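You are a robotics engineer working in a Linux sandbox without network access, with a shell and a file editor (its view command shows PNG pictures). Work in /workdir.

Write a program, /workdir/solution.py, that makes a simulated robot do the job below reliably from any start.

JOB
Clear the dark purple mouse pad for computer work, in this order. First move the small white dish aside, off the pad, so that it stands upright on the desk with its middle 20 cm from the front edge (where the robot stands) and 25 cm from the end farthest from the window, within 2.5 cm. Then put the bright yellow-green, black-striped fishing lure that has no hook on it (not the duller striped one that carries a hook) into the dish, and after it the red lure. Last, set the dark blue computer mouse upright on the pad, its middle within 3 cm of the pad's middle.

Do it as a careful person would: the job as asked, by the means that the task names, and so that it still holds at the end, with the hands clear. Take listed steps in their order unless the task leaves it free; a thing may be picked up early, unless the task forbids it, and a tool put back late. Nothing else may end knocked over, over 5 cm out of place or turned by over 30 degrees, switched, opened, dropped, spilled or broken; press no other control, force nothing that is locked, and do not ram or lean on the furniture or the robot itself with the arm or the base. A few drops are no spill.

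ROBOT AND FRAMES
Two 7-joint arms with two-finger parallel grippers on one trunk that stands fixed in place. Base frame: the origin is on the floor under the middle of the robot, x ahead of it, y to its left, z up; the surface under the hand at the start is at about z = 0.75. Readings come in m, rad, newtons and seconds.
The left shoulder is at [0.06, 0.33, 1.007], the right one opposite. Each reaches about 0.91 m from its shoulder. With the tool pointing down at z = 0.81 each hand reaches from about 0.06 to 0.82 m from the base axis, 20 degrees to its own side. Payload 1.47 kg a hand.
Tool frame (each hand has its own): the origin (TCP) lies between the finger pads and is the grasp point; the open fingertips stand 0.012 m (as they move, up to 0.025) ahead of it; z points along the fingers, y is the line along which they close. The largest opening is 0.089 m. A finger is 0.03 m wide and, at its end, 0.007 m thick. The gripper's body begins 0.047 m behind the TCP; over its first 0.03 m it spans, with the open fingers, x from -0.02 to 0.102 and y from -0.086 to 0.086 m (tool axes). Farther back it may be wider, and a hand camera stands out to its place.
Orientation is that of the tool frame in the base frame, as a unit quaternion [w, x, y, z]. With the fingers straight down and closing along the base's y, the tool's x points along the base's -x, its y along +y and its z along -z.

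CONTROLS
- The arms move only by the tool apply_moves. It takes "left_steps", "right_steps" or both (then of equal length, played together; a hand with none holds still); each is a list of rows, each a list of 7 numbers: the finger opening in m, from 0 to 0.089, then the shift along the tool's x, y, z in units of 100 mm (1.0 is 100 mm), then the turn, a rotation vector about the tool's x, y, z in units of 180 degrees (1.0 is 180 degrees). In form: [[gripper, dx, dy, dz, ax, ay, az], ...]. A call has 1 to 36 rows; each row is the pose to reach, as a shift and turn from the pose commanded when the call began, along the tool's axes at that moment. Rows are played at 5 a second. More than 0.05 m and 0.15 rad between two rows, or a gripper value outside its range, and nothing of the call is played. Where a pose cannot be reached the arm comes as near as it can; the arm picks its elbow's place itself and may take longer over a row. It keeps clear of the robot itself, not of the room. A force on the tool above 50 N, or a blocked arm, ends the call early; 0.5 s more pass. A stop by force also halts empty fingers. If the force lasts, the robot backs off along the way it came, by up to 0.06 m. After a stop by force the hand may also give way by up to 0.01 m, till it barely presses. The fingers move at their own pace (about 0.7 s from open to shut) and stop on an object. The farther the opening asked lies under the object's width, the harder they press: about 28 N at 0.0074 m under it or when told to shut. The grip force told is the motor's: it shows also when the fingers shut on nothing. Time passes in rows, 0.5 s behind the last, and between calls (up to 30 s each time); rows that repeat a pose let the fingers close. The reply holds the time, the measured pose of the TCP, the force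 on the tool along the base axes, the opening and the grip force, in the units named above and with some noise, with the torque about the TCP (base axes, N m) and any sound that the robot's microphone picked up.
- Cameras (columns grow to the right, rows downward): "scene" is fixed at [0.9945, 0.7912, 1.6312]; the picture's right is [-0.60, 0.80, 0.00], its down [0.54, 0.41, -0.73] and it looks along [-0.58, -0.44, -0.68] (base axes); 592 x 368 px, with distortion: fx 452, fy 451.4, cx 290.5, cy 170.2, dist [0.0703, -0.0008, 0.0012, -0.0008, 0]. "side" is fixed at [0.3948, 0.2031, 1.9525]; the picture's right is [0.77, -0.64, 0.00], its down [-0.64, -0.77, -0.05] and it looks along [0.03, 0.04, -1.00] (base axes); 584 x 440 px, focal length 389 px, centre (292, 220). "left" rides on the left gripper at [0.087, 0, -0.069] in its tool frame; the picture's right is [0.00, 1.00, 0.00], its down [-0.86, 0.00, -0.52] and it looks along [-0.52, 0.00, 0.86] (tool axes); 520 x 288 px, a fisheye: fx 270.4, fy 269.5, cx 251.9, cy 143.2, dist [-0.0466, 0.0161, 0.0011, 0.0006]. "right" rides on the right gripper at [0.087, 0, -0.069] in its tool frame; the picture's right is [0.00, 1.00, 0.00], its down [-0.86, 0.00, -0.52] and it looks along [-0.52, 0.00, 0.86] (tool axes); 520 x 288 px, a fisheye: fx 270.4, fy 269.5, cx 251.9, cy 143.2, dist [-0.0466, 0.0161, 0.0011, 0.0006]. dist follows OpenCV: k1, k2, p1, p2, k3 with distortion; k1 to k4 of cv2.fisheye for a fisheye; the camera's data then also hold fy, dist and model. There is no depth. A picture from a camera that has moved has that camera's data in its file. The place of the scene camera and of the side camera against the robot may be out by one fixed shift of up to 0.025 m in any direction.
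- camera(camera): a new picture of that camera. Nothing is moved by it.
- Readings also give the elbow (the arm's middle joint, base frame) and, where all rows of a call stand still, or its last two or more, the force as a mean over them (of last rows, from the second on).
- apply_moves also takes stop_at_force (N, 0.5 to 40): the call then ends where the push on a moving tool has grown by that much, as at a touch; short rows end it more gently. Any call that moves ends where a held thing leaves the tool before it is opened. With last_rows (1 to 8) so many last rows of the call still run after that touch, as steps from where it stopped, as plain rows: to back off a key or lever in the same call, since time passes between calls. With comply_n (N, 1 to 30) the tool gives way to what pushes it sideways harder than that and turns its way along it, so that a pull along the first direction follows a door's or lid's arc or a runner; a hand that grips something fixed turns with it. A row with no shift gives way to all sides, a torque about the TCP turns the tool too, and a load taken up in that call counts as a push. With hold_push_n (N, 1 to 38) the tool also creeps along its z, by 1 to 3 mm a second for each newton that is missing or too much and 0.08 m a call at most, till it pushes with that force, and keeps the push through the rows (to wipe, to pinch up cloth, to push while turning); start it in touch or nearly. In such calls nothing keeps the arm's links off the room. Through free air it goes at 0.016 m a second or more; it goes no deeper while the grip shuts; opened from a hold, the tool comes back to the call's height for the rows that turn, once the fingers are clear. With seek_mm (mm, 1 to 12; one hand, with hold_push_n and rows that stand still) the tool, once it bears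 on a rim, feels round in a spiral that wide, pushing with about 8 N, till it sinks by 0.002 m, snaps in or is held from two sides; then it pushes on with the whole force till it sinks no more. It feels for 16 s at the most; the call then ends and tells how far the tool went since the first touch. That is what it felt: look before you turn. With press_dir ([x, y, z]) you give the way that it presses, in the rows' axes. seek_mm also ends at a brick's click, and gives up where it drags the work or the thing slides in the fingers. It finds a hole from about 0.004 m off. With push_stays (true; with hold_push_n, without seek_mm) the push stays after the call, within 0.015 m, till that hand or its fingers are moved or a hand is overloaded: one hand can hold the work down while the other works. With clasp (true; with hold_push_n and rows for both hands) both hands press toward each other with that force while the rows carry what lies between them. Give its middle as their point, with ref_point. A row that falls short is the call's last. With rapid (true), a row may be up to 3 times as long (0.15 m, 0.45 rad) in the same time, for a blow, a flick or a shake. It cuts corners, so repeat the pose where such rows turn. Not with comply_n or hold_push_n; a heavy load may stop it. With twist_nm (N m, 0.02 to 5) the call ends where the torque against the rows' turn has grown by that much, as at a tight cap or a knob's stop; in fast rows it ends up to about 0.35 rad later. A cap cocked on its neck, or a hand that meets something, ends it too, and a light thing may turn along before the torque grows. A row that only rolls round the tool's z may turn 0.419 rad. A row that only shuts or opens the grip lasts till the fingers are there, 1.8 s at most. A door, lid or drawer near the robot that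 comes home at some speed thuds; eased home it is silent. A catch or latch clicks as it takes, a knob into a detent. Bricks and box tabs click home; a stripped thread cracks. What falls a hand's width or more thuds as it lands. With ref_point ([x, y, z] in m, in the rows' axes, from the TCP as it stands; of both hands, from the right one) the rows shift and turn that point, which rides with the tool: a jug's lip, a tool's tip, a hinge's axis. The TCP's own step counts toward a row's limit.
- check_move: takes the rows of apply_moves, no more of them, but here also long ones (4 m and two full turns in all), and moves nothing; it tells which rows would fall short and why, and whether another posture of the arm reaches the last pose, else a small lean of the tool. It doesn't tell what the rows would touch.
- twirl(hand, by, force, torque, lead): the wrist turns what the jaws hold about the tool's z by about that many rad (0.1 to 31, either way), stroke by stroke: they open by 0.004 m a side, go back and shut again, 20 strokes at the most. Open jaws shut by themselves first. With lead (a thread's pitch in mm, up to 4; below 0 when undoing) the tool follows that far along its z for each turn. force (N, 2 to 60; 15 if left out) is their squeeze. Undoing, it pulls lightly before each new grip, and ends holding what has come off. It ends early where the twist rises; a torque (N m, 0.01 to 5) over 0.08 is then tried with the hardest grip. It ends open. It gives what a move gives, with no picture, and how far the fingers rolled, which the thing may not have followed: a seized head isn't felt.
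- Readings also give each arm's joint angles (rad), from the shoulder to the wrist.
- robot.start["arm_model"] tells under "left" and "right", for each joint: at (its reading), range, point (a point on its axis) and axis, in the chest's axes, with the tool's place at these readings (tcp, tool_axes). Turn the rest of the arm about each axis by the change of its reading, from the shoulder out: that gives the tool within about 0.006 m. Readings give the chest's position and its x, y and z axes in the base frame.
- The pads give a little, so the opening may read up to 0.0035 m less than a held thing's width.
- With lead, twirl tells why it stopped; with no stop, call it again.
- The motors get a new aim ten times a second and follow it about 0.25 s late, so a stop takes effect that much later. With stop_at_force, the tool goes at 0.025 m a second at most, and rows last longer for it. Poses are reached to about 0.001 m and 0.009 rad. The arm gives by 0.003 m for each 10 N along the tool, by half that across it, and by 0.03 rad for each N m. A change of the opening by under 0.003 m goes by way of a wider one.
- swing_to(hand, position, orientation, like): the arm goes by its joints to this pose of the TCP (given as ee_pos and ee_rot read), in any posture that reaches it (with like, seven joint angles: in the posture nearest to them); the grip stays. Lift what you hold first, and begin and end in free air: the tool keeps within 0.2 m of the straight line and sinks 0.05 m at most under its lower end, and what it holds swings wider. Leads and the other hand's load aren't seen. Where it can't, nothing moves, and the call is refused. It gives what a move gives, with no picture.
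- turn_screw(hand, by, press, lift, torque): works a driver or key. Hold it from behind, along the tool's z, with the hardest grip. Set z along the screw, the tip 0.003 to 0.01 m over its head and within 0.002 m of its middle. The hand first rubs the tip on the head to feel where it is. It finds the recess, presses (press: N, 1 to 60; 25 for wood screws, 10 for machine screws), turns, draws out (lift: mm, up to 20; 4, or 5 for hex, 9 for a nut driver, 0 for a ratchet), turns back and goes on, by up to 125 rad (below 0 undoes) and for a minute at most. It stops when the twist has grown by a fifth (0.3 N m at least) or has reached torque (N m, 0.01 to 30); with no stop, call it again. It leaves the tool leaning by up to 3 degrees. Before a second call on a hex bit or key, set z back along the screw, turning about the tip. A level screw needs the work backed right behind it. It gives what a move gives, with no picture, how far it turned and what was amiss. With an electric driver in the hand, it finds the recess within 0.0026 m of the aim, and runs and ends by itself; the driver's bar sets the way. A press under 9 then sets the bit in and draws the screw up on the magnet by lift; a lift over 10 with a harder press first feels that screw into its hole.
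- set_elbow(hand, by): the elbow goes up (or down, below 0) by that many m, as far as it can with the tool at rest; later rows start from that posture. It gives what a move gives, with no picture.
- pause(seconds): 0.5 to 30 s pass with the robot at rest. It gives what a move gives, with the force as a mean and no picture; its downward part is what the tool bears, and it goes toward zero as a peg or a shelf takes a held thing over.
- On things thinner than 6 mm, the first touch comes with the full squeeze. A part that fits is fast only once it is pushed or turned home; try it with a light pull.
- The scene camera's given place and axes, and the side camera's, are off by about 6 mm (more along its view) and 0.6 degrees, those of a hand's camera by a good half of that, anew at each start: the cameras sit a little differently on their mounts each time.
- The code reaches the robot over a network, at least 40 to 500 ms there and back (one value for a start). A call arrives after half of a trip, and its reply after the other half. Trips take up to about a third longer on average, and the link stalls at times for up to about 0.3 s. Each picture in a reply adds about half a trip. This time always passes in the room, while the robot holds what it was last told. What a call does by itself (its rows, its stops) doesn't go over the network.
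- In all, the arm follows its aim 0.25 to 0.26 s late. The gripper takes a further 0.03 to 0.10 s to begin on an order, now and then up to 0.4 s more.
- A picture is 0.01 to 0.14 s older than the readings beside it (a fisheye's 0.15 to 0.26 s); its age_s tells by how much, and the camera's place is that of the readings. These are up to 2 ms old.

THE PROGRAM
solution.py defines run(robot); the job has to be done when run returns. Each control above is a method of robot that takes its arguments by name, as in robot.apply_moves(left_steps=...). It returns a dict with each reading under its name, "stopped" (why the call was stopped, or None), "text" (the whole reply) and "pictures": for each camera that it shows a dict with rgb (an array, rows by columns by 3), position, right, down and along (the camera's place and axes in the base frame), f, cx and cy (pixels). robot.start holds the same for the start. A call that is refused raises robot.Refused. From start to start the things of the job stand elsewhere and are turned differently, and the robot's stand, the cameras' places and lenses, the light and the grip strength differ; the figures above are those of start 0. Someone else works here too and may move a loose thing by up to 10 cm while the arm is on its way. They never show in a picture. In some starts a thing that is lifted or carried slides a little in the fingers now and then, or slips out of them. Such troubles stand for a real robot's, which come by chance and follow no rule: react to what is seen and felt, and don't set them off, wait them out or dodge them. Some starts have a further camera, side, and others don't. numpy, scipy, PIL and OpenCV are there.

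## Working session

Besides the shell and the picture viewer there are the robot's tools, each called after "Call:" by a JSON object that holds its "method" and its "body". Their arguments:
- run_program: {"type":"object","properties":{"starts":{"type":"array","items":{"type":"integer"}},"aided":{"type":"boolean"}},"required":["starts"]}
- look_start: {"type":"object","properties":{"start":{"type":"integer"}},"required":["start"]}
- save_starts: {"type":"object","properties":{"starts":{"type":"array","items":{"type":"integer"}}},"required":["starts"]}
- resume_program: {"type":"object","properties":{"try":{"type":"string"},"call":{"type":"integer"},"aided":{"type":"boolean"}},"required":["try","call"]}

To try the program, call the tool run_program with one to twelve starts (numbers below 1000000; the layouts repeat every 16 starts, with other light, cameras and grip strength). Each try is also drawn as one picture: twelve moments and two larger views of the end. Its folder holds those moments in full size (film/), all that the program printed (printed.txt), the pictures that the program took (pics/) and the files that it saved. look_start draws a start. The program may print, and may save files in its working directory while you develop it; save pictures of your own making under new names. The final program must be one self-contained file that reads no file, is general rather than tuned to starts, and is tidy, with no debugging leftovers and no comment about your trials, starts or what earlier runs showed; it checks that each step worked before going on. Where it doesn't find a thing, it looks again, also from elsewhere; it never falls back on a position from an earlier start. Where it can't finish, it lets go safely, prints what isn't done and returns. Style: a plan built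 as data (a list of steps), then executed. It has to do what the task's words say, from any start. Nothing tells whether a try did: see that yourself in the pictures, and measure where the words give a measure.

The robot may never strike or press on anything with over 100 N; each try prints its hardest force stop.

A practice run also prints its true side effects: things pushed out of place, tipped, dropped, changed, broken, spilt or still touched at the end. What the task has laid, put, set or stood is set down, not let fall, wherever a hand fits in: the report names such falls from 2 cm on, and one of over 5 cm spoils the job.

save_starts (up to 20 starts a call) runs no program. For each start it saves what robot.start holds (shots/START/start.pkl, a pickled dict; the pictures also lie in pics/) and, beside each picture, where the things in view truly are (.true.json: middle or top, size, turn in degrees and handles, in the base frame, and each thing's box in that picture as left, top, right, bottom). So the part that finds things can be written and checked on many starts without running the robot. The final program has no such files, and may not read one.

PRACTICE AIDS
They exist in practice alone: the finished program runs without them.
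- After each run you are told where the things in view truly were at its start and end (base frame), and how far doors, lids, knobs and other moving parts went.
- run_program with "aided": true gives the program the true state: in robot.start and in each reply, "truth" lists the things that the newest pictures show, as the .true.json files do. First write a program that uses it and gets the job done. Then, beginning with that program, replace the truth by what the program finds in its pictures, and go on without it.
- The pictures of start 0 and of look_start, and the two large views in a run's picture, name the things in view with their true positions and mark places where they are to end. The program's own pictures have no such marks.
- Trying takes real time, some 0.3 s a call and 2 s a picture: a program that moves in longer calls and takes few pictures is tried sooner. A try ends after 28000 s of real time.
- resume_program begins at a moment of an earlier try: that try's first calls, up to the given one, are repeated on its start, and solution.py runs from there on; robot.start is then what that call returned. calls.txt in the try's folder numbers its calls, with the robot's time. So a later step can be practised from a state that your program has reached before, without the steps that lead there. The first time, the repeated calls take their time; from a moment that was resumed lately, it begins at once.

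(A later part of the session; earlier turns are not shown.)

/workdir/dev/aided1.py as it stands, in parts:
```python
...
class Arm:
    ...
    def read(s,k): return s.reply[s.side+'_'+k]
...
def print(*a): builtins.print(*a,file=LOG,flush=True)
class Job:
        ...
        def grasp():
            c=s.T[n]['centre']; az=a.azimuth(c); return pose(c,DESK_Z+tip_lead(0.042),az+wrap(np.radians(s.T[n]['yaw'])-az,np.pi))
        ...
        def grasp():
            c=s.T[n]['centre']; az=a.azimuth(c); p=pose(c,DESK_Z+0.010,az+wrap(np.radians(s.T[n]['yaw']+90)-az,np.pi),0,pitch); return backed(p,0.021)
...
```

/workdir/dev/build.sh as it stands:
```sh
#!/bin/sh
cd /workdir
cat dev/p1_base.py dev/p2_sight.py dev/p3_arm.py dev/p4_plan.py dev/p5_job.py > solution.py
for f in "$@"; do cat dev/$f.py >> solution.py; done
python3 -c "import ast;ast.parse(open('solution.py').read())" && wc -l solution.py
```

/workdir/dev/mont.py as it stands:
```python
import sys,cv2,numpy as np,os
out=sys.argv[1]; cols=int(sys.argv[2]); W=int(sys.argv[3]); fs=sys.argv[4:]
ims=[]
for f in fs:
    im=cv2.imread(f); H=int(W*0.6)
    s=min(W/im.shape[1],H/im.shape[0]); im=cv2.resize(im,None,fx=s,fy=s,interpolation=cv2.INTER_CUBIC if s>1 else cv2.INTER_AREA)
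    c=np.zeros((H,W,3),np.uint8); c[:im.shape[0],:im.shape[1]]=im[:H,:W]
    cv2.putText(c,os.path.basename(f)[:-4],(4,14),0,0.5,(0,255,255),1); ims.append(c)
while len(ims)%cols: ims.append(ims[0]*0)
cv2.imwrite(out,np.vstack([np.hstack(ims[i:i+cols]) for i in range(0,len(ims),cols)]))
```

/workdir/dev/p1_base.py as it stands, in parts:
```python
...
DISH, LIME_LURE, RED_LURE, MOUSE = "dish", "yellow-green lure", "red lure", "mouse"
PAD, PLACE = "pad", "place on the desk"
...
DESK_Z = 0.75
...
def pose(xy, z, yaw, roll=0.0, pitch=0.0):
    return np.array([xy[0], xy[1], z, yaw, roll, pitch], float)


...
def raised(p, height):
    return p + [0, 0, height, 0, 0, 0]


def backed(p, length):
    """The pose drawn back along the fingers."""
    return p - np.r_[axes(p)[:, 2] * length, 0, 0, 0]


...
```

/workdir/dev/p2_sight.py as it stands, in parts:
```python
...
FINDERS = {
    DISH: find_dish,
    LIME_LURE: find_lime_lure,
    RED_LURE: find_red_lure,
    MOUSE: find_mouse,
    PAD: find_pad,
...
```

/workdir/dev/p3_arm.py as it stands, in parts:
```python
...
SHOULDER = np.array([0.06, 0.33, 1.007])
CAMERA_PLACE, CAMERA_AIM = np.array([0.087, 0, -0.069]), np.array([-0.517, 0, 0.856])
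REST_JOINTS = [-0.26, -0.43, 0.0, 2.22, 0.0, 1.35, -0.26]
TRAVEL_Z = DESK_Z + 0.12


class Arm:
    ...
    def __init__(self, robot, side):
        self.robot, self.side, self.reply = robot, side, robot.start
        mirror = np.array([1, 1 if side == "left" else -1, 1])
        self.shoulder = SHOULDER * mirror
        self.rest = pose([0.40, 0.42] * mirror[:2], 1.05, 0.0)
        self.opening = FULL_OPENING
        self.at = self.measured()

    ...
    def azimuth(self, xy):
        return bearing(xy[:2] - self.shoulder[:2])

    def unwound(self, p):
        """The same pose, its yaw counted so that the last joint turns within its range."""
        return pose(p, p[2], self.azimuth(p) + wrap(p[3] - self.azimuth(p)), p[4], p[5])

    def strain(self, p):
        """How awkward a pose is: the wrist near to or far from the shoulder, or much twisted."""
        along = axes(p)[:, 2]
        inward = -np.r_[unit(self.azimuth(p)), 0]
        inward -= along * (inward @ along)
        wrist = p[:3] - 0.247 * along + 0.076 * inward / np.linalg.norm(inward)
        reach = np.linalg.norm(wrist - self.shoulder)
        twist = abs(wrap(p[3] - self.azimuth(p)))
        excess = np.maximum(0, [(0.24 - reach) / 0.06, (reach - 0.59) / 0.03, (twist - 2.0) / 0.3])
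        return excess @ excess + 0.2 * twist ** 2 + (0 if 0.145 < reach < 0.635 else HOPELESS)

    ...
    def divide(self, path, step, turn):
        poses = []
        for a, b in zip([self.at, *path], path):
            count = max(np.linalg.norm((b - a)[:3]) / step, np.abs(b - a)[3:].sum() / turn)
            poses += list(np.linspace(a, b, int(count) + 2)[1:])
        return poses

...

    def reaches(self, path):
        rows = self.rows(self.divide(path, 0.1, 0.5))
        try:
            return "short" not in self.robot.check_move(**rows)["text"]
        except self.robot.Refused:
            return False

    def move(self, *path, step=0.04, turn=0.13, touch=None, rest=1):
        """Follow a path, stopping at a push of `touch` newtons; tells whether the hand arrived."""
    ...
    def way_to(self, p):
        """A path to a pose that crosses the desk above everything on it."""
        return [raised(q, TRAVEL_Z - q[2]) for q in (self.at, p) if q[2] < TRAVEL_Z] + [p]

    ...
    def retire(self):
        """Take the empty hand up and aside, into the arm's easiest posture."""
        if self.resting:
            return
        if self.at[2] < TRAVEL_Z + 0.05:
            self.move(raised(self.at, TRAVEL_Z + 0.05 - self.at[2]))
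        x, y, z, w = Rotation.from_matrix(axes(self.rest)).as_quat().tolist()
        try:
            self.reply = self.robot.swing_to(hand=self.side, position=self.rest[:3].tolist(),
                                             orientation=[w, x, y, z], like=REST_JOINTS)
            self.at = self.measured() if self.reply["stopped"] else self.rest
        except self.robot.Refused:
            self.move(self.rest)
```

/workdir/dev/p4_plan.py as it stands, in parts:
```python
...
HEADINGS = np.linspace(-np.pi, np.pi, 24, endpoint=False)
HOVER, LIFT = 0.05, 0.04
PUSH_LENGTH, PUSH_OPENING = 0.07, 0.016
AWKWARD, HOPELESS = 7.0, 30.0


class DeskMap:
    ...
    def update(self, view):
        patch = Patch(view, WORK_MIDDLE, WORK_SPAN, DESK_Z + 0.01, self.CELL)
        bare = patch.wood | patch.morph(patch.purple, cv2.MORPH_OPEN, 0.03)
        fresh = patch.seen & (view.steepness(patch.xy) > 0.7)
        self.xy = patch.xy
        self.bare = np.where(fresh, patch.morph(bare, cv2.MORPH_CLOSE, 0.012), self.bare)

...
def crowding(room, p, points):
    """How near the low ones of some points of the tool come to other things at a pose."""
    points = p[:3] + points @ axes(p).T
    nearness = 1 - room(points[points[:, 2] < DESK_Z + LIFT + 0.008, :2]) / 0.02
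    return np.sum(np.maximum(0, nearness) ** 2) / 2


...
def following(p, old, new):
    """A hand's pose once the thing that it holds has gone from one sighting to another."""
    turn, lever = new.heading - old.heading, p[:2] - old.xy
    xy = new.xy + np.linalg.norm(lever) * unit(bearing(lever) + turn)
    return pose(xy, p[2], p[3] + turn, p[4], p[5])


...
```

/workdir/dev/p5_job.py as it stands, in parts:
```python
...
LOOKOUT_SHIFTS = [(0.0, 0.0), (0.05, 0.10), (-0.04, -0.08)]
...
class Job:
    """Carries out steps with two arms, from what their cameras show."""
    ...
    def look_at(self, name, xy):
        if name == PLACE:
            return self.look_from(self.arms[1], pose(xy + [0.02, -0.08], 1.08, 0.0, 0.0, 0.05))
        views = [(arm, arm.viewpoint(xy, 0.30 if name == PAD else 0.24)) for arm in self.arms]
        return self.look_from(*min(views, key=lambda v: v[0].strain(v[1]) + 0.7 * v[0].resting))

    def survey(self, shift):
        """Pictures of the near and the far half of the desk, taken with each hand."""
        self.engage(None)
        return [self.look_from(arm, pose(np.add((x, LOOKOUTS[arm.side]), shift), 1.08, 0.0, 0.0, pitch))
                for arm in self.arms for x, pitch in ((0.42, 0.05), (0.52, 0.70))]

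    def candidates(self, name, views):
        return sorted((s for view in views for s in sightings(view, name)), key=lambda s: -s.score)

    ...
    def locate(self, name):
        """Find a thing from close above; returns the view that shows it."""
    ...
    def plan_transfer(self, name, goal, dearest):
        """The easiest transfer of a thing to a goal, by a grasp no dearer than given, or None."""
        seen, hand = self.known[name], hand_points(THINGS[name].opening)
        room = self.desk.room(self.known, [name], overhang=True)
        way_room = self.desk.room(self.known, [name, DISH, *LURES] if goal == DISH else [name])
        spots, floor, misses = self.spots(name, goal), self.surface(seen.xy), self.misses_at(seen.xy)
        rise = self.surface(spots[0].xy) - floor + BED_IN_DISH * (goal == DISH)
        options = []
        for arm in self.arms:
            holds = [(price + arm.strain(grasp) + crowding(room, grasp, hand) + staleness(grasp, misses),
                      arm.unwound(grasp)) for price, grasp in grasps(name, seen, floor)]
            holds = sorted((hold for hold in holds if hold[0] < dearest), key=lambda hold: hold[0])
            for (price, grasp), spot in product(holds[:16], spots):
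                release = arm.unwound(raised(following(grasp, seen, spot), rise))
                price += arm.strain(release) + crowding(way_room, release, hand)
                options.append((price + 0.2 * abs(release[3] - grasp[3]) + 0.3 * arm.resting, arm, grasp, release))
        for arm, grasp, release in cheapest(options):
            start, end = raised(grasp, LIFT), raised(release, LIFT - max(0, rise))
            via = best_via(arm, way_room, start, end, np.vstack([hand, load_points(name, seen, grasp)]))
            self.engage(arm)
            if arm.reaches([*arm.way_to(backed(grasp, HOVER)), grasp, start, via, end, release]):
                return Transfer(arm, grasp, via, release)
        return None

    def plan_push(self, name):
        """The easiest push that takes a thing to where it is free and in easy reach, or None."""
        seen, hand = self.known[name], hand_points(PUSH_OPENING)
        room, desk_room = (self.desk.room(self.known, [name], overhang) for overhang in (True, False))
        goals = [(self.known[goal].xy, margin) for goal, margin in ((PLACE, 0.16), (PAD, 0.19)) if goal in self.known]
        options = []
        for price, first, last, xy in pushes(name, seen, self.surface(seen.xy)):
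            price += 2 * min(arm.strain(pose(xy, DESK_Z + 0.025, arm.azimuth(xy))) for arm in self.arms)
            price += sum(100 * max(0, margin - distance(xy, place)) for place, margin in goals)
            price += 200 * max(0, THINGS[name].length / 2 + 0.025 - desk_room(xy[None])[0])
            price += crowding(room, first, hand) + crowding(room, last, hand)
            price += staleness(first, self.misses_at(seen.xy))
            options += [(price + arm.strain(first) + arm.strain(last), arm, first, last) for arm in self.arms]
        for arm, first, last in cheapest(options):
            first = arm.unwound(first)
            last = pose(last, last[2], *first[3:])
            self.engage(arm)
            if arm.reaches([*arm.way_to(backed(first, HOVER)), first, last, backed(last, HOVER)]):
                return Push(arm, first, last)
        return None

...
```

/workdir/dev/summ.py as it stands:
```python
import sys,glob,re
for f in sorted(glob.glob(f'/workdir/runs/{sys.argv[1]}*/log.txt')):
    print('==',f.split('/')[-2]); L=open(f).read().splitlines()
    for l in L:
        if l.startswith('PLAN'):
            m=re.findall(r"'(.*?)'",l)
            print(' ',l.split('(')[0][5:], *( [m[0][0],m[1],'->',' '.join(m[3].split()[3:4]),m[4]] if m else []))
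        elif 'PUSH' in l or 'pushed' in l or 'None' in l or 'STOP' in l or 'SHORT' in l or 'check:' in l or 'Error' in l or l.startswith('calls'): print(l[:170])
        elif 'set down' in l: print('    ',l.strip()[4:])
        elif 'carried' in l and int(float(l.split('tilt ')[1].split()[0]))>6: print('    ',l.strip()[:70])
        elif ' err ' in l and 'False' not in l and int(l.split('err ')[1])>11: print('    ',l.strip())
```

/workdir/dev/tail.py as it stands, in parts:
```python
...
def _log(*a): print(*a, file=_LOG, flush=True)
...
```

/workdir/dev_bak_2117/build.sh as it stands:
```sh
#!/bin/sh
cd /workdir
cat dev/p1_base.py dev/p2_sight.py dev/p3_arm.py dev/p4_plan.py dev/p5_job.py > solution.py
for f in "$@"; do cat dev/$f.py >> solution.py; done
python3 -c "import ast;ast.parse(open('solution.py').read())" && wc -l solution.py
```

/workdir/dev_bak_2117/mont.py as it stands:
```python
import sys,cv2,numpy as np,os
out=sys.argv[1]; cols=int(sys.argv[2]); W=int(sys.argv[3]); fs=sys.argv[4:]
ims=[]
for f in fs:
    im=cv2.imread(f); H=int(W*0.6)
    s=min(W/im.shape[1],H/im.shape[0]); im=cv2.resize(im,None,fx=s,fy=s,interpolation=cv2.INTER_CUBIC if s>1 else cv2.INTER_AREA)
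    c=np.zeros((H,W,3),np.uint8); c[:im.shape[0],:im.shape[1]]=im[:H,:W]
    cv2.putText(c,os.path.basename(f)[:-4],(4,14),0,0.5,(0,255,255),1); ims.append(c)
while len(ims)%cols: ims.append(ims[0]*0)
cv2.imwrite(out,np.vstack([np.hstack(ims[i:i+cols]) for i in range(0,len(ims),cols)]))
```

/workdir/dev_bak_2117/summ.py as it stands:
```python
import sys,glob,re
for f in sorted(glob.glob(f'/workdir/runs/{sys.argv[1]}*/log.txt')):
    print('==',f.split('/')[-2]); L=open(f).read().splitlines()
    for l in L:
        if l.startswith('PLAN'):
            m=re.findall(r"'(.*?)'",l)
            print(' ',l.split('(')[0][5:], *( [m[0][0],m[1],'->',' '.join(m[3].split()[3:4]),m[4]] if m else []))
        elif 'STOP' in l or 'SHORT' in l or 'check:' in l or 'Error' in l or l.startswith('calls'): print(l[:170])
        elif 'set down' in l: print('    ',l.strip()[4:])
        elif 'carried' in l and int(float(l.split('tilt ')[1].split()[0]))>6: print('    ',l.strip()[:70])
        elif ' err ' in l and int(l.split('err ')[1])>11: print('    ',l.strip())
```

View /workdir/runs/016_start61/film.png

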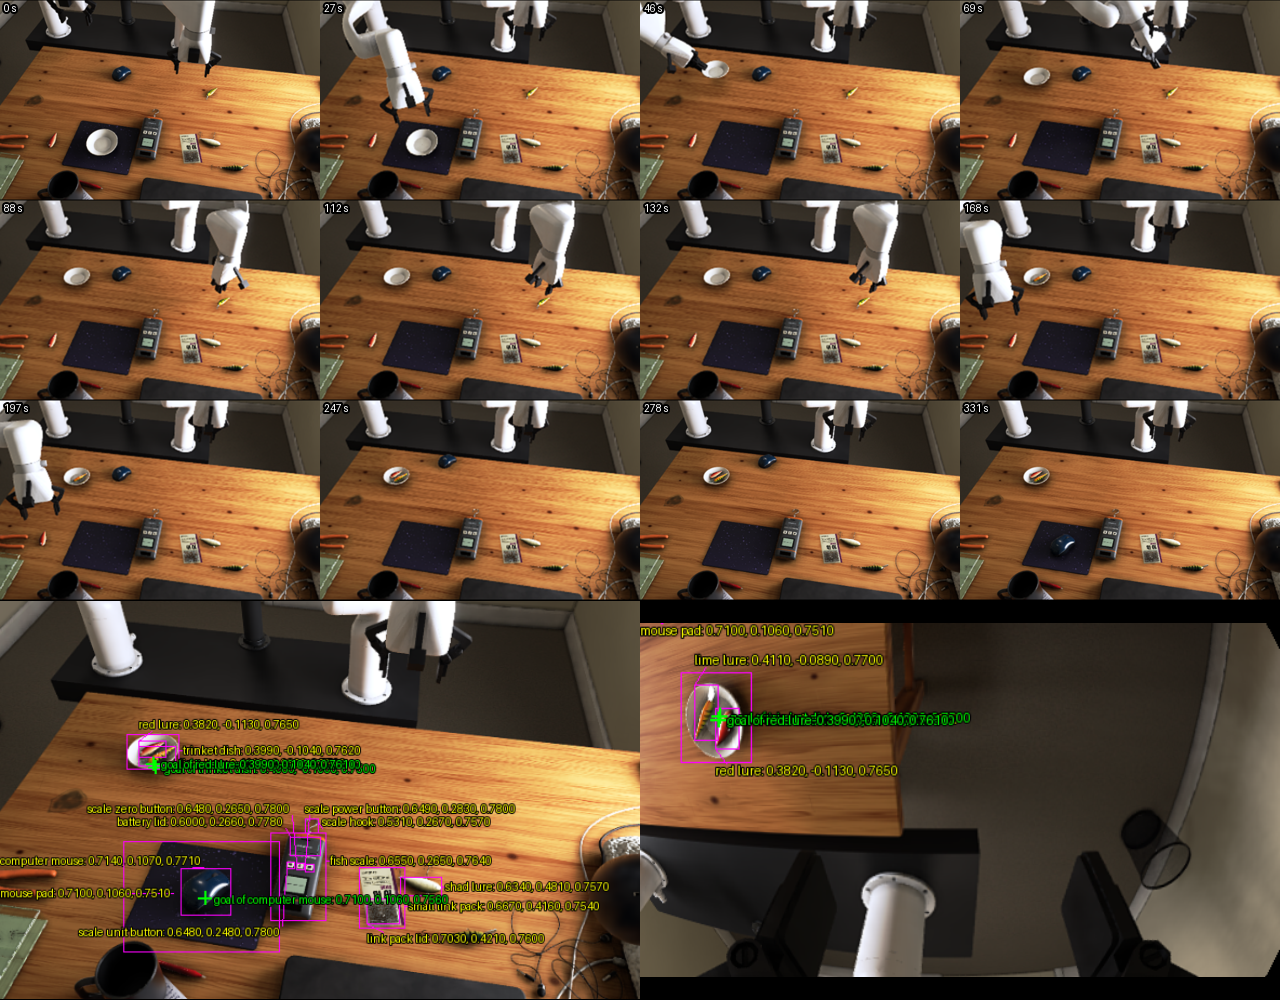

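View /workdir/dev/a.png

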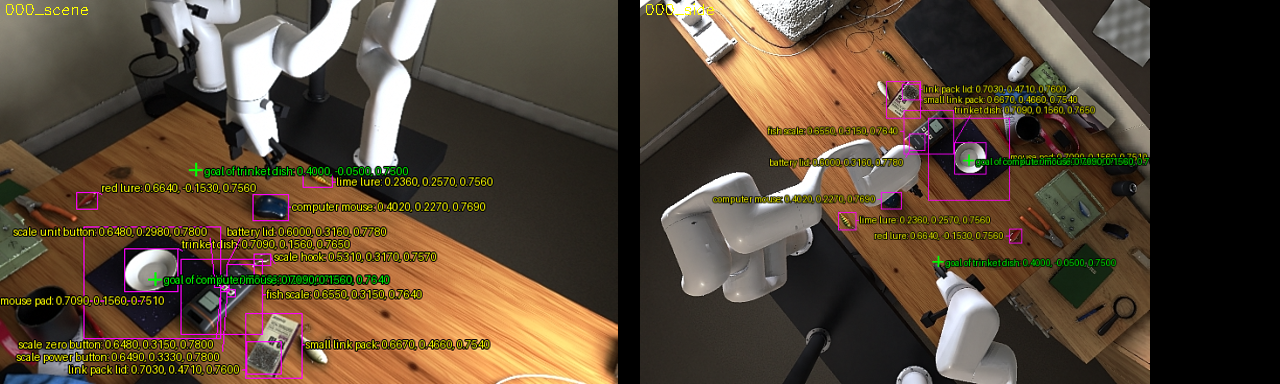

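```bash
cd /workdir && python3 - <<'E'
def sub(path, old, new):
    s=open(path).read()
    assert s.count(old)==1, (path, old[:60], s.count(old))
    open(path,'w').write(s.replace(old,new))
p='dev/p3_arm.py'
sub(p,'REST_JOINTS = [-0.26, -0.43, 0.0, 2.22, 0.0, 1.35, -0.26]','REST_PLACE, REST_JOINTS = np.array([0.28, 0.60, 1.08]), [-0.89, -0.43, 0.0, 2.15, 0.0, 1.4, 0.0]')
sub(p,'''        self.shoulder = SHOULDER * mirror
        self.rest = pose([0.40, 0.42] * mirror[:2], 1.05, 0.0)
''','''        self.shoulder, aside = SHOULDER * mirror, REST_PLACE * mirror
        self.rest = pose(aside, aside[2], self.azimuth(aside))
''')
sub(p,'''"""How awkward a pose is: the wrist near to or far from the shoulder, or much twisted."""''','''"""How awkward a pose is: cramped, stretched, twisted, or far over on the other arm's side."""''')
sub(p,'''        excess = np.maximum(0, [(0.24 - reach) / 0.06, (reach - 0.59) / 0.03, (twist - 2.0) / 0.3])
''','''        across = -p[1] * np.sign(self.shoulder[1])
        excess = np.maximum(0, [(0.24 - reach) / 0.06, (reach - 0.59) / 0.03,
                                (twist - 2.0) / 0.3, (across - 0.30) / 0.06])
''')
E
cat > dev/f_moved.py <<'E'

# the dish's place seems 7 cm off once both lures are in, then is right again; goals "move" once each
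_stage = {"n": 0, "off": 0}; _fdp = FINDERS[PLACE]
def _place(view, m, s):
    for seen in _fdp(view, m, s): yield seen._replace(xy=seen.xy + np.array([0.03, -0.06]) * _stage["off"])
FINDERS[PLACE] = _place
_tr = Job.transfer
def _transfer(self, name, goal, *a):
    _tr(self, name, goal, *a)
    if name == RED_LURE and _stage["n"] == 0: _stage.update(n=1, off=1)
    elif name == DISH and _stage["off"]: _stage["off"] = 0
Job.transfer = _transfer
_hm = Job.has_moved; _once = {DISH, PAD}
def _has_moved(self, arm, goal):
    if goal in _once: _once.discard(goal); return True
    return _hm(self, arm, goal)
Job.has_moved = _has_moved
E
dev/build.sh tail f_moved
```

```text
1005 solution.py
```

Call:
{"method": "run_program", "body": {"starts": [59,77,33], "aided": true}}

```text
start 59: the program ran to its end; ended at 467 s after 238 calls; force stops 0; side effects: none; picture: runs/017_start59/film.png
truly, at the start (base frame, m): trinket dish middle [0.76, 0.105, 0.765], turned -90.0 degrees; desk front top [0.385, 0.27, 0.75], turned -90.0 degrees; lime lure middle [0.287, 0.348, 0.756], turned 79.0 degrees; red lure middle [0.579, -0.108, 0.756], turned 148.0 degrees; computer mouse middle [0.455, 0.197, 0.769], turned 83.0 degrees; mouse pad middle [0.76, 0.105, 0.751], turned -91.0 degrees; scroll wheel middle [0.431, 0.2, 0.771], turned to 0.0 degrees (shut 0.0, open 360.0); scale hook middle [0.581, 0.267, 0.757], turned to -0.1 degrees (shut -100.0, open 100.0); battery lid middle [0.65, 0.265, 0.778], turned to -0.0 degrees (shut 0.0, open 120.0); scale power button middle [0.699, 0.282, 0.78], slid to -0.0 (shut 0.0, open 0.002); scale zero button middle [0.698, 0.265, 0.78], slid to -0.0 (shut 0.0, open 0.002); scale unit button middle [0.698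, 0.247, 0.78], slid to -0.0 (shut 0.0, open 0.002); fish scale middle [0.705, 0.265, 0.764], turned -91.0 degrees; treble hook middle [0.658, 0.446, 0.757], turned 175.0 degrees; pliers middle [0.793, -0.252, 0.758], turned -82.0 degrees; treble hook middle [0.651, 0.496, 0.757], turned 170.0 degrees
truly, at the end (base frame, m): trinket dish middle [0.452, -0.1, 0.762], turned -104.0 degrees; desk front top [0.385, 0.27, 0.75], turned -90.0 degrees; lime lure middle [0.479, -0.105, 0.77], turned 74.0 degrees; red lure middle [0.466, -0.095, 0.763], turned -82.0 degrees; computer mouse middle [0.76, 0.107, 0.771], turned 76.0 degrees; mouse pad middle [0.76, 0.105, 0.751], turned -91.0 degrees
truly, parts that move: scroll wheel turns from 0 (shut) to 360 (open) degrees: 0 at the start, 0 to 0 on the way, 0 at the end; scale hook turns from -100 (shut) to 100 (open) degrees: -0.1 at the start, -0.1 to -0.1 on the way, -0.1 at the end; battery lid turns from 0 (shut) to 120 (open) degrees: -0 at the start, -0 to -0 on the way, -0 at the end; scale power button slides from 0 (shut) to 2 (open) mm: -0 at the start, -0 to -0 on the way, -0 at the end; scale zero button slides from 0 (shut) to 2 (open) mm: -0 at the start, -0 to -0 on the way, -0 at the end; scale unit button slides from 0 (shut) to 2 (open) mm: -0 at the start, -0 to -0 on the way, -0 at the end; tackle box catch turns from 0 (shut) to 30 (open) degrees: -0 at the start, -0 to -0 on the way, -0 at the end; tackle box lid turns from 0 (shut) to 115 (open) degrees: -0 at the start, -0 to -0 on the way, -0 at the end
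Trying anew: the dish has been moved.
Trying anew: stopped in row 12 (left hand): the held thing left the tool; the commanded pose is now the measured one.
Trying anew: the pad has been moved.
dish -> place on the desk: done
yellow-green lure -> dish: done
red lure -> dish: done
mouse -> pad: done

start 77: the program ran to its end; ended at 472 s after 228 calls; force stops 0; side effects: none; picture: runs/017_start77/film.png
truly, at the start (base frame, m): trinket dish middle [0.709, 0.106, 0.765], turned -90.0 degrees; desk front top [0.335, 0.27, 0.75], turned -90.0 degrees; lime lure middle [0.388, 0.48, 0.756], turned 143.0 degrees; red lure middle [0.715, -0.078, 0.756], turned -177.0 degrees; computer mouse middle [0.34, 0.08, 0.769], turned 61.0 degrees; mouse pad middle [0.709, 0.106, 0.751], turned -90.0 degrees; scroll wheel middle [0.319, 0.092, 0.771], turned to 0.0 degrees (shut 0.0, open 360.0); scale hook middle [0.531, 0.267, 0.757], turned to -0.1 degrees (shut -100.0, open 100.0); battery lid middle [0.6, 0.266, 0.778], turned to -0.0 degrees (shut 0.0, open 120.0); scale unit button middle [0.648, 0.248, 0.78], slid to -0.0 (shut 0.0, open 0.002); scale zero button middle [0.648, 0.265, 0.78], slid to -0.0 (shut 0.0, open 0.002); scale power button middle [0.649, 0.283, 0.78], slid to -0.0 (shut 0.0, open 0.002); fish scale middle [0.655, 0.265, 0.764], turned -91.0 degrees; pliers middle [0.743, -0.252, 0.758], turned -82.0 degrees; treble hook middle [0.608, 0.446, 0.757], turned 175.0 degrees; tackle box catch middle [0.802, -0.24, 0.779], turned to -0.0 degrees (shut 0.0, open 30.0)
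truly, at the end (base frame, m): trinket dish middle [0.404, -0.105, 0.762], turned 43.0 degrees; desk front top [0.335, 0.27, 0.75], turned -90.0 degrees; lime lure middle [0.41, -0.107, 0.768], turned 79.0 degrees; red lure middle [0.383, -0.108, 0.765], turned -93.0 degrees; computer mouse middle [0.715, 0.109, 0.771], turned 63.0 degrees; mouse pad middle [0.71, 0.106, 0.751], turned -90.0 degrees
truly, parts that move: scroll wheel turns from 0 (shut) to 360 (open) degrees: 0 at the start, 0 to 0 on the way, 0 at the end; scale hook turns from -100 (shut) to 100 (open) degrees: -0.1 at the start, -0.1 to -0.1 on the way, -0.1 at the end; battery lid turns from 0 (shut) to 120 (open) degrees: -0 at the start, -0 to -0 on the way, -0 at the end; scale unit button slides from 0 (shut) to 2 (open) mm: -0 at the start, -0 to -0 on the way, -0 at the end; scale zero button slides from 0 (shut) to 2 (open) mm: -0 at the start, -0 to -0 on the way, -0 at the end; scale power button slides from 0 (shut) to 2 (open) mm: -0 at the start, -0 to -0 on the way, -0 at the end; tackle box catch turns from 0 (shut) to 30 (open) degrees: -0 at the start, -0 to -0 on the way, -0 at the end; link pack lid turns from 0 (shut) to 170 (open) degrees: -0 at the start, -0 to -0 on the way, -0 at the end
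Trying anew: the dish has been moved.
Trying anew: the pad has been moved.
dish -> place on the desk: done
yellow-green lure -> dish: done
red lure -> dish: done
mouse -> pad: done

start 33: the program ran to its end; ended at 459 s after 198 calls; force stops 0; side effects: none; picture: runs/017_start33/film.png
truly, at the start (base frame, m): trinket dish middle [0.71, 0.055, 0.765], turned -90.0 degrees; desk front top [0.335, 0.22, 0.75], turned -90.0 degrees; lime lure middle [0.436, 0.326, 0.756], turned -79.0 degrees; red lure middle [0.596, -0.331, 0.756], turned 32.0 degrees; computer mouse middle [0.32, 0.076, 0.769], turned 122.0 degrees; mouse pad middle [0.71, 0.055, 0.751], turned -91.0 degrees; scale hook middle [0.531, 0.217, 0.757], turned to -0.1 degrees (shut -100.0, open 100.0); battery lid middle [0.6, 0.215, 0.778], turned to -0.0 degrees (shut 0.0, open 120.0); scroll wheel middle [0.299, 0.063, 0.771], turned to 0.0 degrees (shut 0.0, open 360.0); scale unit button middle [0.648, 0.197, 0.78], slid to -0.0 (shut 0.0, open 0.002); scale zero button middle [0.648, 0.215, 0.78], slid to -0.0 (shut 0.0, open 0.002); scale power button middle [0.649, 0.232, 0.78], slid to -0.0 (shut 0.0, open 0.002); fish scale middle [0.655, 0.215, 0.764], turned -91.0 degrees; small link pack middle [0.667, 0.365, 0.754], turned -77.0 degrees; shad lure middle [0.634, 0.431, 0.757], turned -99.0 degrees; link pack lid middle [0.703, 0.371, 0.76], turned to -0.0 degrees (shut 0.0, open 170.0)
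truly, at the end (base frame, m): trinket dish middle [0.402, -0.149, 0.762], turned -107.0 degrees; desk front top [0.335, 0.22, 0.75], turned -90.0 degrees; lime lure middle [0.399, -0.136, 0.768], turned 135.0 degrees; red lure middle [0.388, -0.163, 0.764], turned -42.0 degrees; computer mouse middle [0.708, 0.056, 0.771], turned 119.0 degrees; mouse pad middle [0.71, 0.056, 0.751], turned -91.0 degrees
truly, parts that move: scale hook turns from -100 (shut) to 100 (open) degrees: -0.1 at the start, -0.1 to -0.1 on the way, -0.1 at the end; battery lid turns from 0 (shut) to 120 (open) degrees: -0 at the start, -0 to -0 on the way, -0 at the end; scroll wheel turns from 0 (shut) to 360 (open) degrees: 0 at the start, 0 to 0 on the way, 0 at the end; scale unit button slides from 0 (shut) to 2 (open) mm: -0 at the start, -0 to -0 on the way, -0 at the end; scale zero button slides from 0 (shut) to 2 (open) mm: -0 at the start, -0 to -0 on the way, -0 at the end; scale power button slides from 0 (shut) to 2 (open) mm: -0 at the start, -0 to -0 on the way, -0 at the end; link pack lid turns from 0 (shut) to 170 (open) degrees: -0 at the start, -0 to -0 on the way, -0 at the end; tackle box catch turns from 0 (shut) to 30 (open) degrees: -0 at the start, -0 to -0 on the way, -0 at the end
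Trying anew: the dish has been moved.
Trying anew: the pad has been moved.
dish -> place on the desk: done
yellow-green lure -> dish: done
red lure -> dish: done
mouse -> pad: done
```

```bash
cd /workdir && python3 dev/summ.py 017 | cut -c1-150; python3 dev/mont.py dev/a.png 3 426 runs/017_start59/film/11* runs/017_start77/film/11* runs/017_start33/film/11*
```

```text
== 017_start33
  call 17 dish place on the desk  r [0.706 -0.008 0.784 -0.000 0.873 0.000] -> -0.000 strain 0.0 0.0
     down dz 0.0006 [0.402 -0.148 0.762] yaw -90.0 tilt 0
  call 38 yellow-green lure dish  l [0.436 0.325 0.773 -1.391 0.000 0.000] -> -1.309 strain 0.4 0.0
     down dz 0.0023 [0.442 0.327 0.756] yaw -78.0 tilt 1
  call 61 yellow-green lure dish  l [0.441 0.326 0.773 1.769 0.000 0.000] -> -0.524 strain 0.6 0.0
     down dz 0.0032 [0.399 -0.137 0.769] yaw 151.0 tilt 47
  call 84 red lure dish  r [0.588 -0.330 0.773 0.539 0.000 0.000] -> -0.460 strain 0.1 0.2
     down dz 0.0055 [0.395 -0.168 0.766] yaw -22.0 tilt 22
     spot place on the desk [0.427 -0.208] h -0 sc 1.28 err 64
     spot place on the desk [0.427 -0.208] h -0 sc 1.27 err 64
  call 108 dish place on the desk  l [0.433 -0.090 0.781 -0.524 -0.873 0.000] -> -0.785 strain 0.0 0.0
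     down dz 0.0018 [0.429 -0.210 0.762] yaw -107.0 tilt 0
  call 129 dish place on the desk  l [0.471 -0.164 0.781 -0.785 -0.873 0.000] -> -0.785 strain 0.0 0.0
     down dz 0.0003 [0.402 -0.149 0.762] yaw -107.0 tilt 0
  call 152 mouse pad  r [0.312 0.072 0.780 0.572 0.000 0.300] -> 0.524 strain 0.0 0.1
     down dz -0.0006 [0.319 0.078 0.769] yaw 123.0 tilt 3
  call 176 mouse pad  r [0.312 0.074 0.780 0.605 0.000 0.300] -> 0.524 strain 0.0 0.1
     down dz -0.0003 [0.708 0.056 0.771] yaw 119.0 tilt 3
calls 198 clock 458.7 cpu 9
== 017_start59
  call 17 dish place on the desk  r [0.700 0.107 0.784 1.571 -0.873 0.000] -> 1.047 strain 0.2 0.0
     down dz -0.0007 [0.452 -0.100 0.762] yaw -119.0 tilt 0
  call 38 yellow-green lure dish  l [0.289 0.353 0.773 1.365 0.000 0.000] -> -0.262 strain 2.3 0.1
     carried w 0.0126 [0.452 -0.106 0.805] yaw -13.0 tilt 112 [ 0.2  0.8  0
     carried w 0.0116 [0.284 0.348 0.808] yaw 80.0 tilt 99 [-0.5 -0.7  0.6 
     down dz 0.0018 [0.281 0.350 0.761] yaw 80.0 tilt 115
  call 59 yellow-green lure dish  r [0.271 0.343 0.773 1.298 0.000 0.000] -> 1.047 strain 2.3 0.1
     carried w 0.0231 [0.271 0.350 0.795] yaw 73.0 tilt 170 [ 1.   1.2  0.7
     carried w 0.0227 [0.461 -0.109 0.797] yaw 58.0 tilt 164 [-0.5  0.3  1.
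     down dz 0.0028 [0.461 -0.108 0.768] yaw 55.0 tilt 131
  call 82 red lure dish  r [0.586 -0.112 0.773 -0.567 0.000 0.000] -> 0.964 strain 0.2 0.0
     down dz 0.0127 [0.439 -0.095 0.764] yaw -119.0 tilt 0
     spot place on the desk [0.486 -0.160] h 0 sc 1.28 err 70
     spot place on the desk [0.485 -0.160] h 0 sc 1.27 err 70
  call 106 dish place on the desk  l [0.396 -0.115 0.781 -1.309 0.873 0.000] -> -1.047 strain 0.0 0.0
     carried w 0.0114 [0.454 -0.098 0.776] yaw -114.0 tilt 30 [-1.  -1.   2
     carried w 0.0114 [0.483 -0.160 0.776] yaw -99.0 tilt 30 [-1.3 -1.2  2.
     down dz 0.0362 [0.483 -0.161 0.772] yaw -101.0 tilt 25
  call 126 dish place on the desk  r [0.427 -0.131 0.781 1.047 -0.873 0.000] -> 1.047 strain 0.1 0.0
     down dz 0.0055 [0.453 -0.100 0.763] yaw -105.0 tilt 3
  call 151 mouse pad  l [0.453 0.200 0.780 -0.132 0.000 0.300] -> -0.262 strain 0.0 0.0
   STOP call 158 stopped in row 12 (left hand): the held thing left the tool; the commanded pose is now the measured one
  call 190 mouse pad  l [0.563 0.169 0.780 -0.135 0.000 0.300] -> -0.262 strain 0.0 0.0
     down dz -0.0001 [0.570 0.169 0.769] yaw 82.0 tilt 3
  call 216 mouse pad  l [0.568 0.172 0.780 -0.161 0.000 0.300] -> -0.262 strain 0.0 0.0
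     down dz 0.0016 [0.760 0.107 0.771] yaw 76.0 tilt 3
calls 238 clock 467.1 cpu 11
== 017_start77
  call 17 dish place on the desk  r [0.696 0.047 0.784 -0.262 0.873 0.000] -> -0.000 strain 0.1 0.0
     down dz 0.0020 [0.406 -0.105 0.762] yaw -76.0 tilt 0
  call 38 yellow-green lure dish  l [0.386 0.479 0.773 -0.604 0.000 0.000] -> -0.785 strain 0.2 0.0
     down dz 0.0023 [0.389 0.480 0.756] yaw 143.0 tilt 1
  call 61 yellow-green lure dish  l [0.387 0.479 0.773 2.540 0.000 0.000] -> -0.524 strain 1.0 0.0
     down dz 0.0018 [0.406 -0.108 0.768] yaw -31.0 tilt 47
  call 85 red lure dish  r [0.724 -0.077 0.773 0.044 0.000 0.000] -> -0.565 strain 2.3 0.3
     down dz 0.0075 [0.412 -0.081 0.766] yaw 149.0 tilt 18
     spot place on the desk [0.438 -0.162] h -0 sc 1.28 err 73
     spot place on the desk [0.438 -0.162] h -0 sc 1.27 err 72
  call 106 dish place on the desk  r [0.393 -0.163 0.781 -0.262 0.873 0.000] -> -0.262 strain 0.1 0.1
     down dz 0.0013 [0.437 -0.163 0.762] yaw -76.0 tilt 0
   check: left hand would fall short: row 9, 10, 11, 12, 13, 14, 15 (row 9: the arm would meet the other arm; short by 0.065 m and 0.175 rad; another 
   check: left hand would fall short: row 9, 10, 11, 12, 13, 14, 15 (row 9: the arm would meet the other arm; short by 0.065 m and 0.175 rad; another 
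   check: left hand would fall short: row 9, 10, 11, 12, 13, 14, 15 (row 9: the arm would meet the other arm; short by 0.065 m and 0.175 rad; another 
   check: left hand would fall short: row 9, 10, 11, 12, 13, 14, 15, 16 (row 9: the arm would meet the other arm; short by 0.065 m and 0.175 rad; anot
   check: left hand would fall short: row 9, 10, 11, 12, 13 (row 9: the arm would meet the other arm; short by 0.065 m and 0.175 rad; another posture 
   check: left hand would fall short: row 9, 10, 11, 12, 13, 14, 15, 16 (row 9: the arm would meet the other arm; short by 0.065 m and 0.175 rad; anot
   check: left hand would fall short: row 9, 10, 11, 12, 13, 14, 15 (row 9: the arm would meet the other arm; short by 0.065 m and 0.175 rad; another 
   check: left hand would fall short: row 9, 10, 11, 12, 13, 14, 15 (row 9: the arm would meet the other arm; short by 0.081 m and 0.244 rad; another 
   check: left hand would fall short: row 9, 10, 11, 12, 13, 14, 15 (row 9: the arm would meet the other arm; short by 0.081 m and 0.244 rad; another 
   check: left hand would fall short: row 9, 10, 11, 12, 13 (row 9: the arm would meet the other arm; short by 0.081 m and 0.244 rad; another posture 
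   check: left hand would fall short: row 9, 10, 11, 12, 13 (row 9: the arm would meet the other arm; short by 0.081 m and 0.244 rad; another posture 
  call 138 dish place on the desk  r [0.425 -0.221 0.781 -0.262 0.873 0.000] -> 1.833 strain 0.1 0.8
     down dz 0.0003 [0.411 -0.105 0.762] yaw 43.0 tilt 0
   SHORT [0.506 -0.076 0.920 1.833 0.873 0.000] [0.507 -0.077 0.817 1.829 0.871 -0.001]
  call 155 dish place on the desk  r [0.476 -0.118 0.781 1.309 0.873 0.000] -> 1.309 strain 0.1 0.1
     down dz 0.0003 [0.404 -0.105 0.762] yaw 43.0 tilt 0
  call 180 mouse pad  l [0.339 0.086 0.778 -0.529 0.000 0.150] -> -0.524 strain 0.0 0.0
     down dz 0.0017 [0.342 0.082 0.769] yaw 63.0 tilt 3
  call 206 mouse pad  l [0.340 0.088 0.778 -0.491 0.000 0.150] -> -0.524 strain 0.0 0.0
     down dz -0.0008 [0.715 0.109 0.771] yaw 63.0 tilt 3
calls 228 clock 472.0 cpu 12
```

View /workdir/dev/a.png

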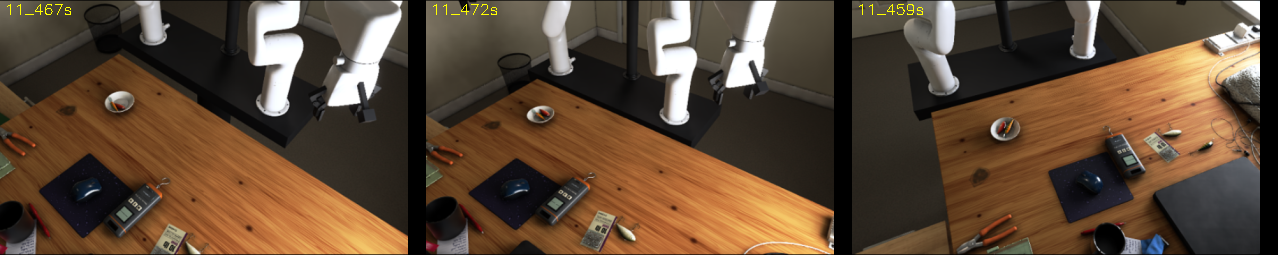

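```bash
cd /workdir && cat > dev/dishstat.py <<'E'
import glob,re,numpy as np,sys
for pat in sys.argv[1:]:
  for f in sorted(glob.glob(f'/workdir/runs/{pat}*/log.txt')):
    L=open(f).read().splitlines()
    for i,l in enumerate(L):
        if l.startswith('PLAN') and ' dish place' in l and 'None' not in l:
            g=np.array(re.findall(r"'\[(.*?)\]'",l)[0].split(),float)
            prev=[x for x in L[:i] if 'spot dish [' in x][-1]
            est=np.array(re.search(r'\[(.*?)\]',prev).group(1).split(),float)
            out=[]
            for x in L[i+1:i+12]:
                if x.startswith('PLAN'): break
                m=re.search(r'(took|carried|set down) (?:w (\S+))?.*?\[(.*?)\] yaw \S+ tilt (\d+)',x)
                if m: out.append((m.group(1),m.group(2),np.array(m.group(3).split(),float),m.group(4)))
                if 'STOP' in x: out.append(('STOP',None,None,''))
            if not out or out[0][0]!='took': continue
            c=out[0][2]
            print(f.split('/')[-2], 'r_took %.4f z %.3f'%(np.linalg.norm(g[:2]-c[:2]),c[2]), prev.split('err')[-1], ' '.join(f'{o[0][:4]} {o[1] or ""} t{o[3]}' for o in out))
E
python3 dev/dishstat.py 011 012 015 016 017
```

```text
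011_start23 r_took 0.0640 z 0.765  1 took 0.0133 t1 carr 0.0133 t2 carr 0.0133 t11 set   t0
012_start24 r_took 0.0609 z 0.767  7 took 0.0120 t4 carr 0.0120 t25 carr 0.0120 t25 set   t20
012_start24 r_took 0.0605 z 0.764  8 took 0.0131 t4 carr 0.0130 t5 carr 0.0130 t5 set   t0
012_start25 r_took 0.0617 z 0.766  5 took 0.0118 t3 carr 0.0118 t6 carr 0.0118 t6 set   t2
012_start26 r_took 0.0631 z 0.766  2 took 0.0115 t2 carr 0.0115 t3 carr 0.0115 t3 set   t0
012_start27 r_took 0.0680 z 0.765  5 took 0.0133 t0 carr 0.0133 t0 carr 0.0133 t0 set   t0
012_start28 r_took 0.0640 z 0.766  3 took 0.0132 t2 carr 0.0132 t2 carr 0.0132 t2 set   t0
012_start29 r_took 0.0636 z 0.766  3 took 0.0120 t2 carr 0.0120 t5 STOP  t
012_start29 r_took 0.0636 z 0.766  3 took 0.0127 t2 carr 0.0123 t4 carr 0.0123 t4 set   t0
012_start30 r_took 0.0609 z 0.767  5 took 0.0116 t4 carr 0.0116 t6 carr 0.0116 t6 set   t1
012_start31 r_took 0.0658 z 0.765  3 took 0.0120 t0 carr 0.0120 t2 carr 0.0120 t1 set   t0
015_start27 r_took 0.0639 z 0.767  5 took 0.0129 t4 carr 0.0129 t4 carr 0.0129 t5 set   t0
015_start32 r_took 0.0630 z 0.766  4 took 0.0130 t3 carr 0.0130 t3 carr 0.0130 t3 set   t0
015_start34 r_took 0.0639 z 0.766  3 took 0.0126 t3 carr 0.0119 t5 carr 0.0119 t5 set   t0
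015_start39 r_took 0.0668 z 0.765  3 took 0.0120 t0 carr 0.0112 t3 carr 0.0112 t10 set   t1
015_start42 r_took 0.0640 z 0.765  2 took 0.0115 t0 carr 0.0115 t0 carr 0.0115 t1 set   t0
015_start45 r_took 0.0650 z 0.765  1 took 0.0114 t1 carr 0.0114 t2 carr 0.0114 t2 set   t0
016_start43 r_took 0.0629 z 0.767  4 took 0.0124 t4 carr 0.0124 t4 carr 0.0124 t5 set   t0
016_start46 r_took 0.0643 z 0.767  5 took 0.0130 t5 carr 0.0130 t5 carr 0.0130 t5 set   t0
016_start61 r_took 0.0631 z 0.766  2 took 0.0114 t2 carr 0.0114 t4 carr 0.0114 t4 set   t0
017_start33 r_took 0.0651 z 0.766  4 took 0.0130 t3 carr 0.0130 t3 carr 0.0130 t3 set   t0
017_start33 r_took 0.0640 z 0.763  3 took 0.0129 t2 carr 0.0129 t2 carr 0.0129 t2 set   t0
017_start33 r_took 0.0622 z 0.763  3 took 0.0129 t3 carr 0.0129 t3 carr 0.0129 t3 set   t0
017_start59 r_took 0.0620 z 0.766  4 took 0.0130 t3 carr 0.0130 t3 carr 0.0130 t3 set   t0
017_start59 r_took 0.0631 z 0.764  5 took 0.0114 t4 carr 0.0114 t30 carr 0.0114 t30 set   t25
017_start59 r_took 0.0616 z 0.764  5 took 0.0125 t3 carr 0.0125 t4 carr 0.0125 t4 set   t3
017_start77 r_took 0.0616 z 0.766  4 took 0.0120 t2 carr 0.0120 t5 carr 0.0120 t5 set   t0
017_start77 r_took 0.0626 z 0.763  5 took 0.0133 t3 carr 0.0133 t3 carr 0.0133 t3 set   t0
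017_start77 r_took 0.0624 z 0.763  5 took 0.0127 t3 carr 0.0127 t4 carr 0.0127 t4 set   t0
017_start77 r_took 0.0663 z 0.763  5 took 0.0134 t2 carr 0.0134 t2 carr 0.0134 t2 set   t0
```

```bash
cd /workdir && python3 - <<'E'
def sub(path, old, new):
    s=open(path).read()
    assert s.count(old)==1, (path, old[:60], s.count(old))
    open(path,'w').write(s.replace(old,new))
p='dev/p5_job.py'
sub(p,'''            for (price, grasp), spot in product(holds[:16], spots):
                release = arm.unwound(raised(following(grasp, seen, spot), rise))
                price += arm.strain(release) + crowding(way_room, release, hand)
                options.append((price + 0.2 * abs(release[3] - grasp[3]) + 0.3 * arm.resting, arm, grasp, release))
''','''            for price, grasp in holds[:16]:
                releases = [arm.unwound(raised(following(grasp, seen, spot), rise)) for spot in spots]
                prices = [arm.strain(p) + crowding(way_room, p, hand) + 0.2 * abs(p[3] - grasp[3]) for p in releases]
                options.append((price + min(prices) + 0.3 * arm.resting, arm, grasp, releases[np.argmin(prices)]))
''')
sub(p,'''            if arm.reaches([*arm.way_to(backed(grasp, HOVER)), grasp, start, via, end, release]):''',
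'''            if arm.can_work([grasp, start, via, end, release]):''')
sub(p,'''            if arm.reaches([*arm.way_to(backed(first, HOVER)), first, last, backed(last, HOVER)]):''',
'''            if arm.can_work([first, last]):''')
p='dev/p3_arm.py'
sub(p,'''    def reaches(self, path):
        rows = self.rows(self.divide(path, 0.1, 0.5))
''','''    def can_work(self, path):
        """Whether the hand can come down to a path on the desk, follow it, and rise again."""
        away = backed(path[-1], HOVER)
        path = [*self.way_to(backed(path[0], HOVER)), *path, away, raised(away, CLEAR_Z - away[2])]
        rows = self.rows(self.divide(path, 0.1, 0.5))
''')
sub(p,'TRAVEL_Z = DESK_Z + 0.12\n','TRAVEL_Z, CLEAR_Z = DESK_Z + 0.12, DESK_Z + 0.17\nHOVER, LIFT = 0.05, 0.04\nAWKWARD, HOPELESS = 7.0, 30.0\n')
sub(p,'''        if self.at[2] < TRAVEL_Z + 0.05:
            self.move(raised(self.at, TRAVEL_Z + 0.05 - self.at[2]))
''','''        if self.at[2] < CLEAR_Z:
            self.move(raised(self.at, CLEAR_Z - self.at[2]))
''')
p='dev/p4_plan.py'
sub(p,'HOVER, LIFT = 0.05, 0.04\n','')
sub(p,'AWKWARD, HOPELESS = 7.0, 30.0\n','')
E
cat > dev/f_lookalike.py <<'E'

def _execute(self, steps):
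    views = self.survey(LOOKOUT_SHIFTS[0])
    for name in FINDERS:
        for seen in self.candidates(name, views)[:1]: self.known[name] = seen
    P = self.known[PAD].xy
    for d in [(0.02, 0.44), (-0.06, 0.36), (0.16, -0.02), (0.03, -0.33), (0.12, -0.2), (0.14, 0.2)]:
        view = self.look_at(LIME_LURE, P + d)
    for name in (LIME_LURE, RED_LURE, MOUSE, DISH, PAD, PLACE):
        if name != DISH: keep = self.known.pop(name)
        else: self.known[DISH] = self.known[DISH]._replace(xy=np.array([0.35, -0.25]))
        self.locate(name); _log("RELOCATED", name, self.robot.n)
Job.execute = _execute
E
dev/build.sh tail f_lookalike
```

```text
1004 solution.py
```

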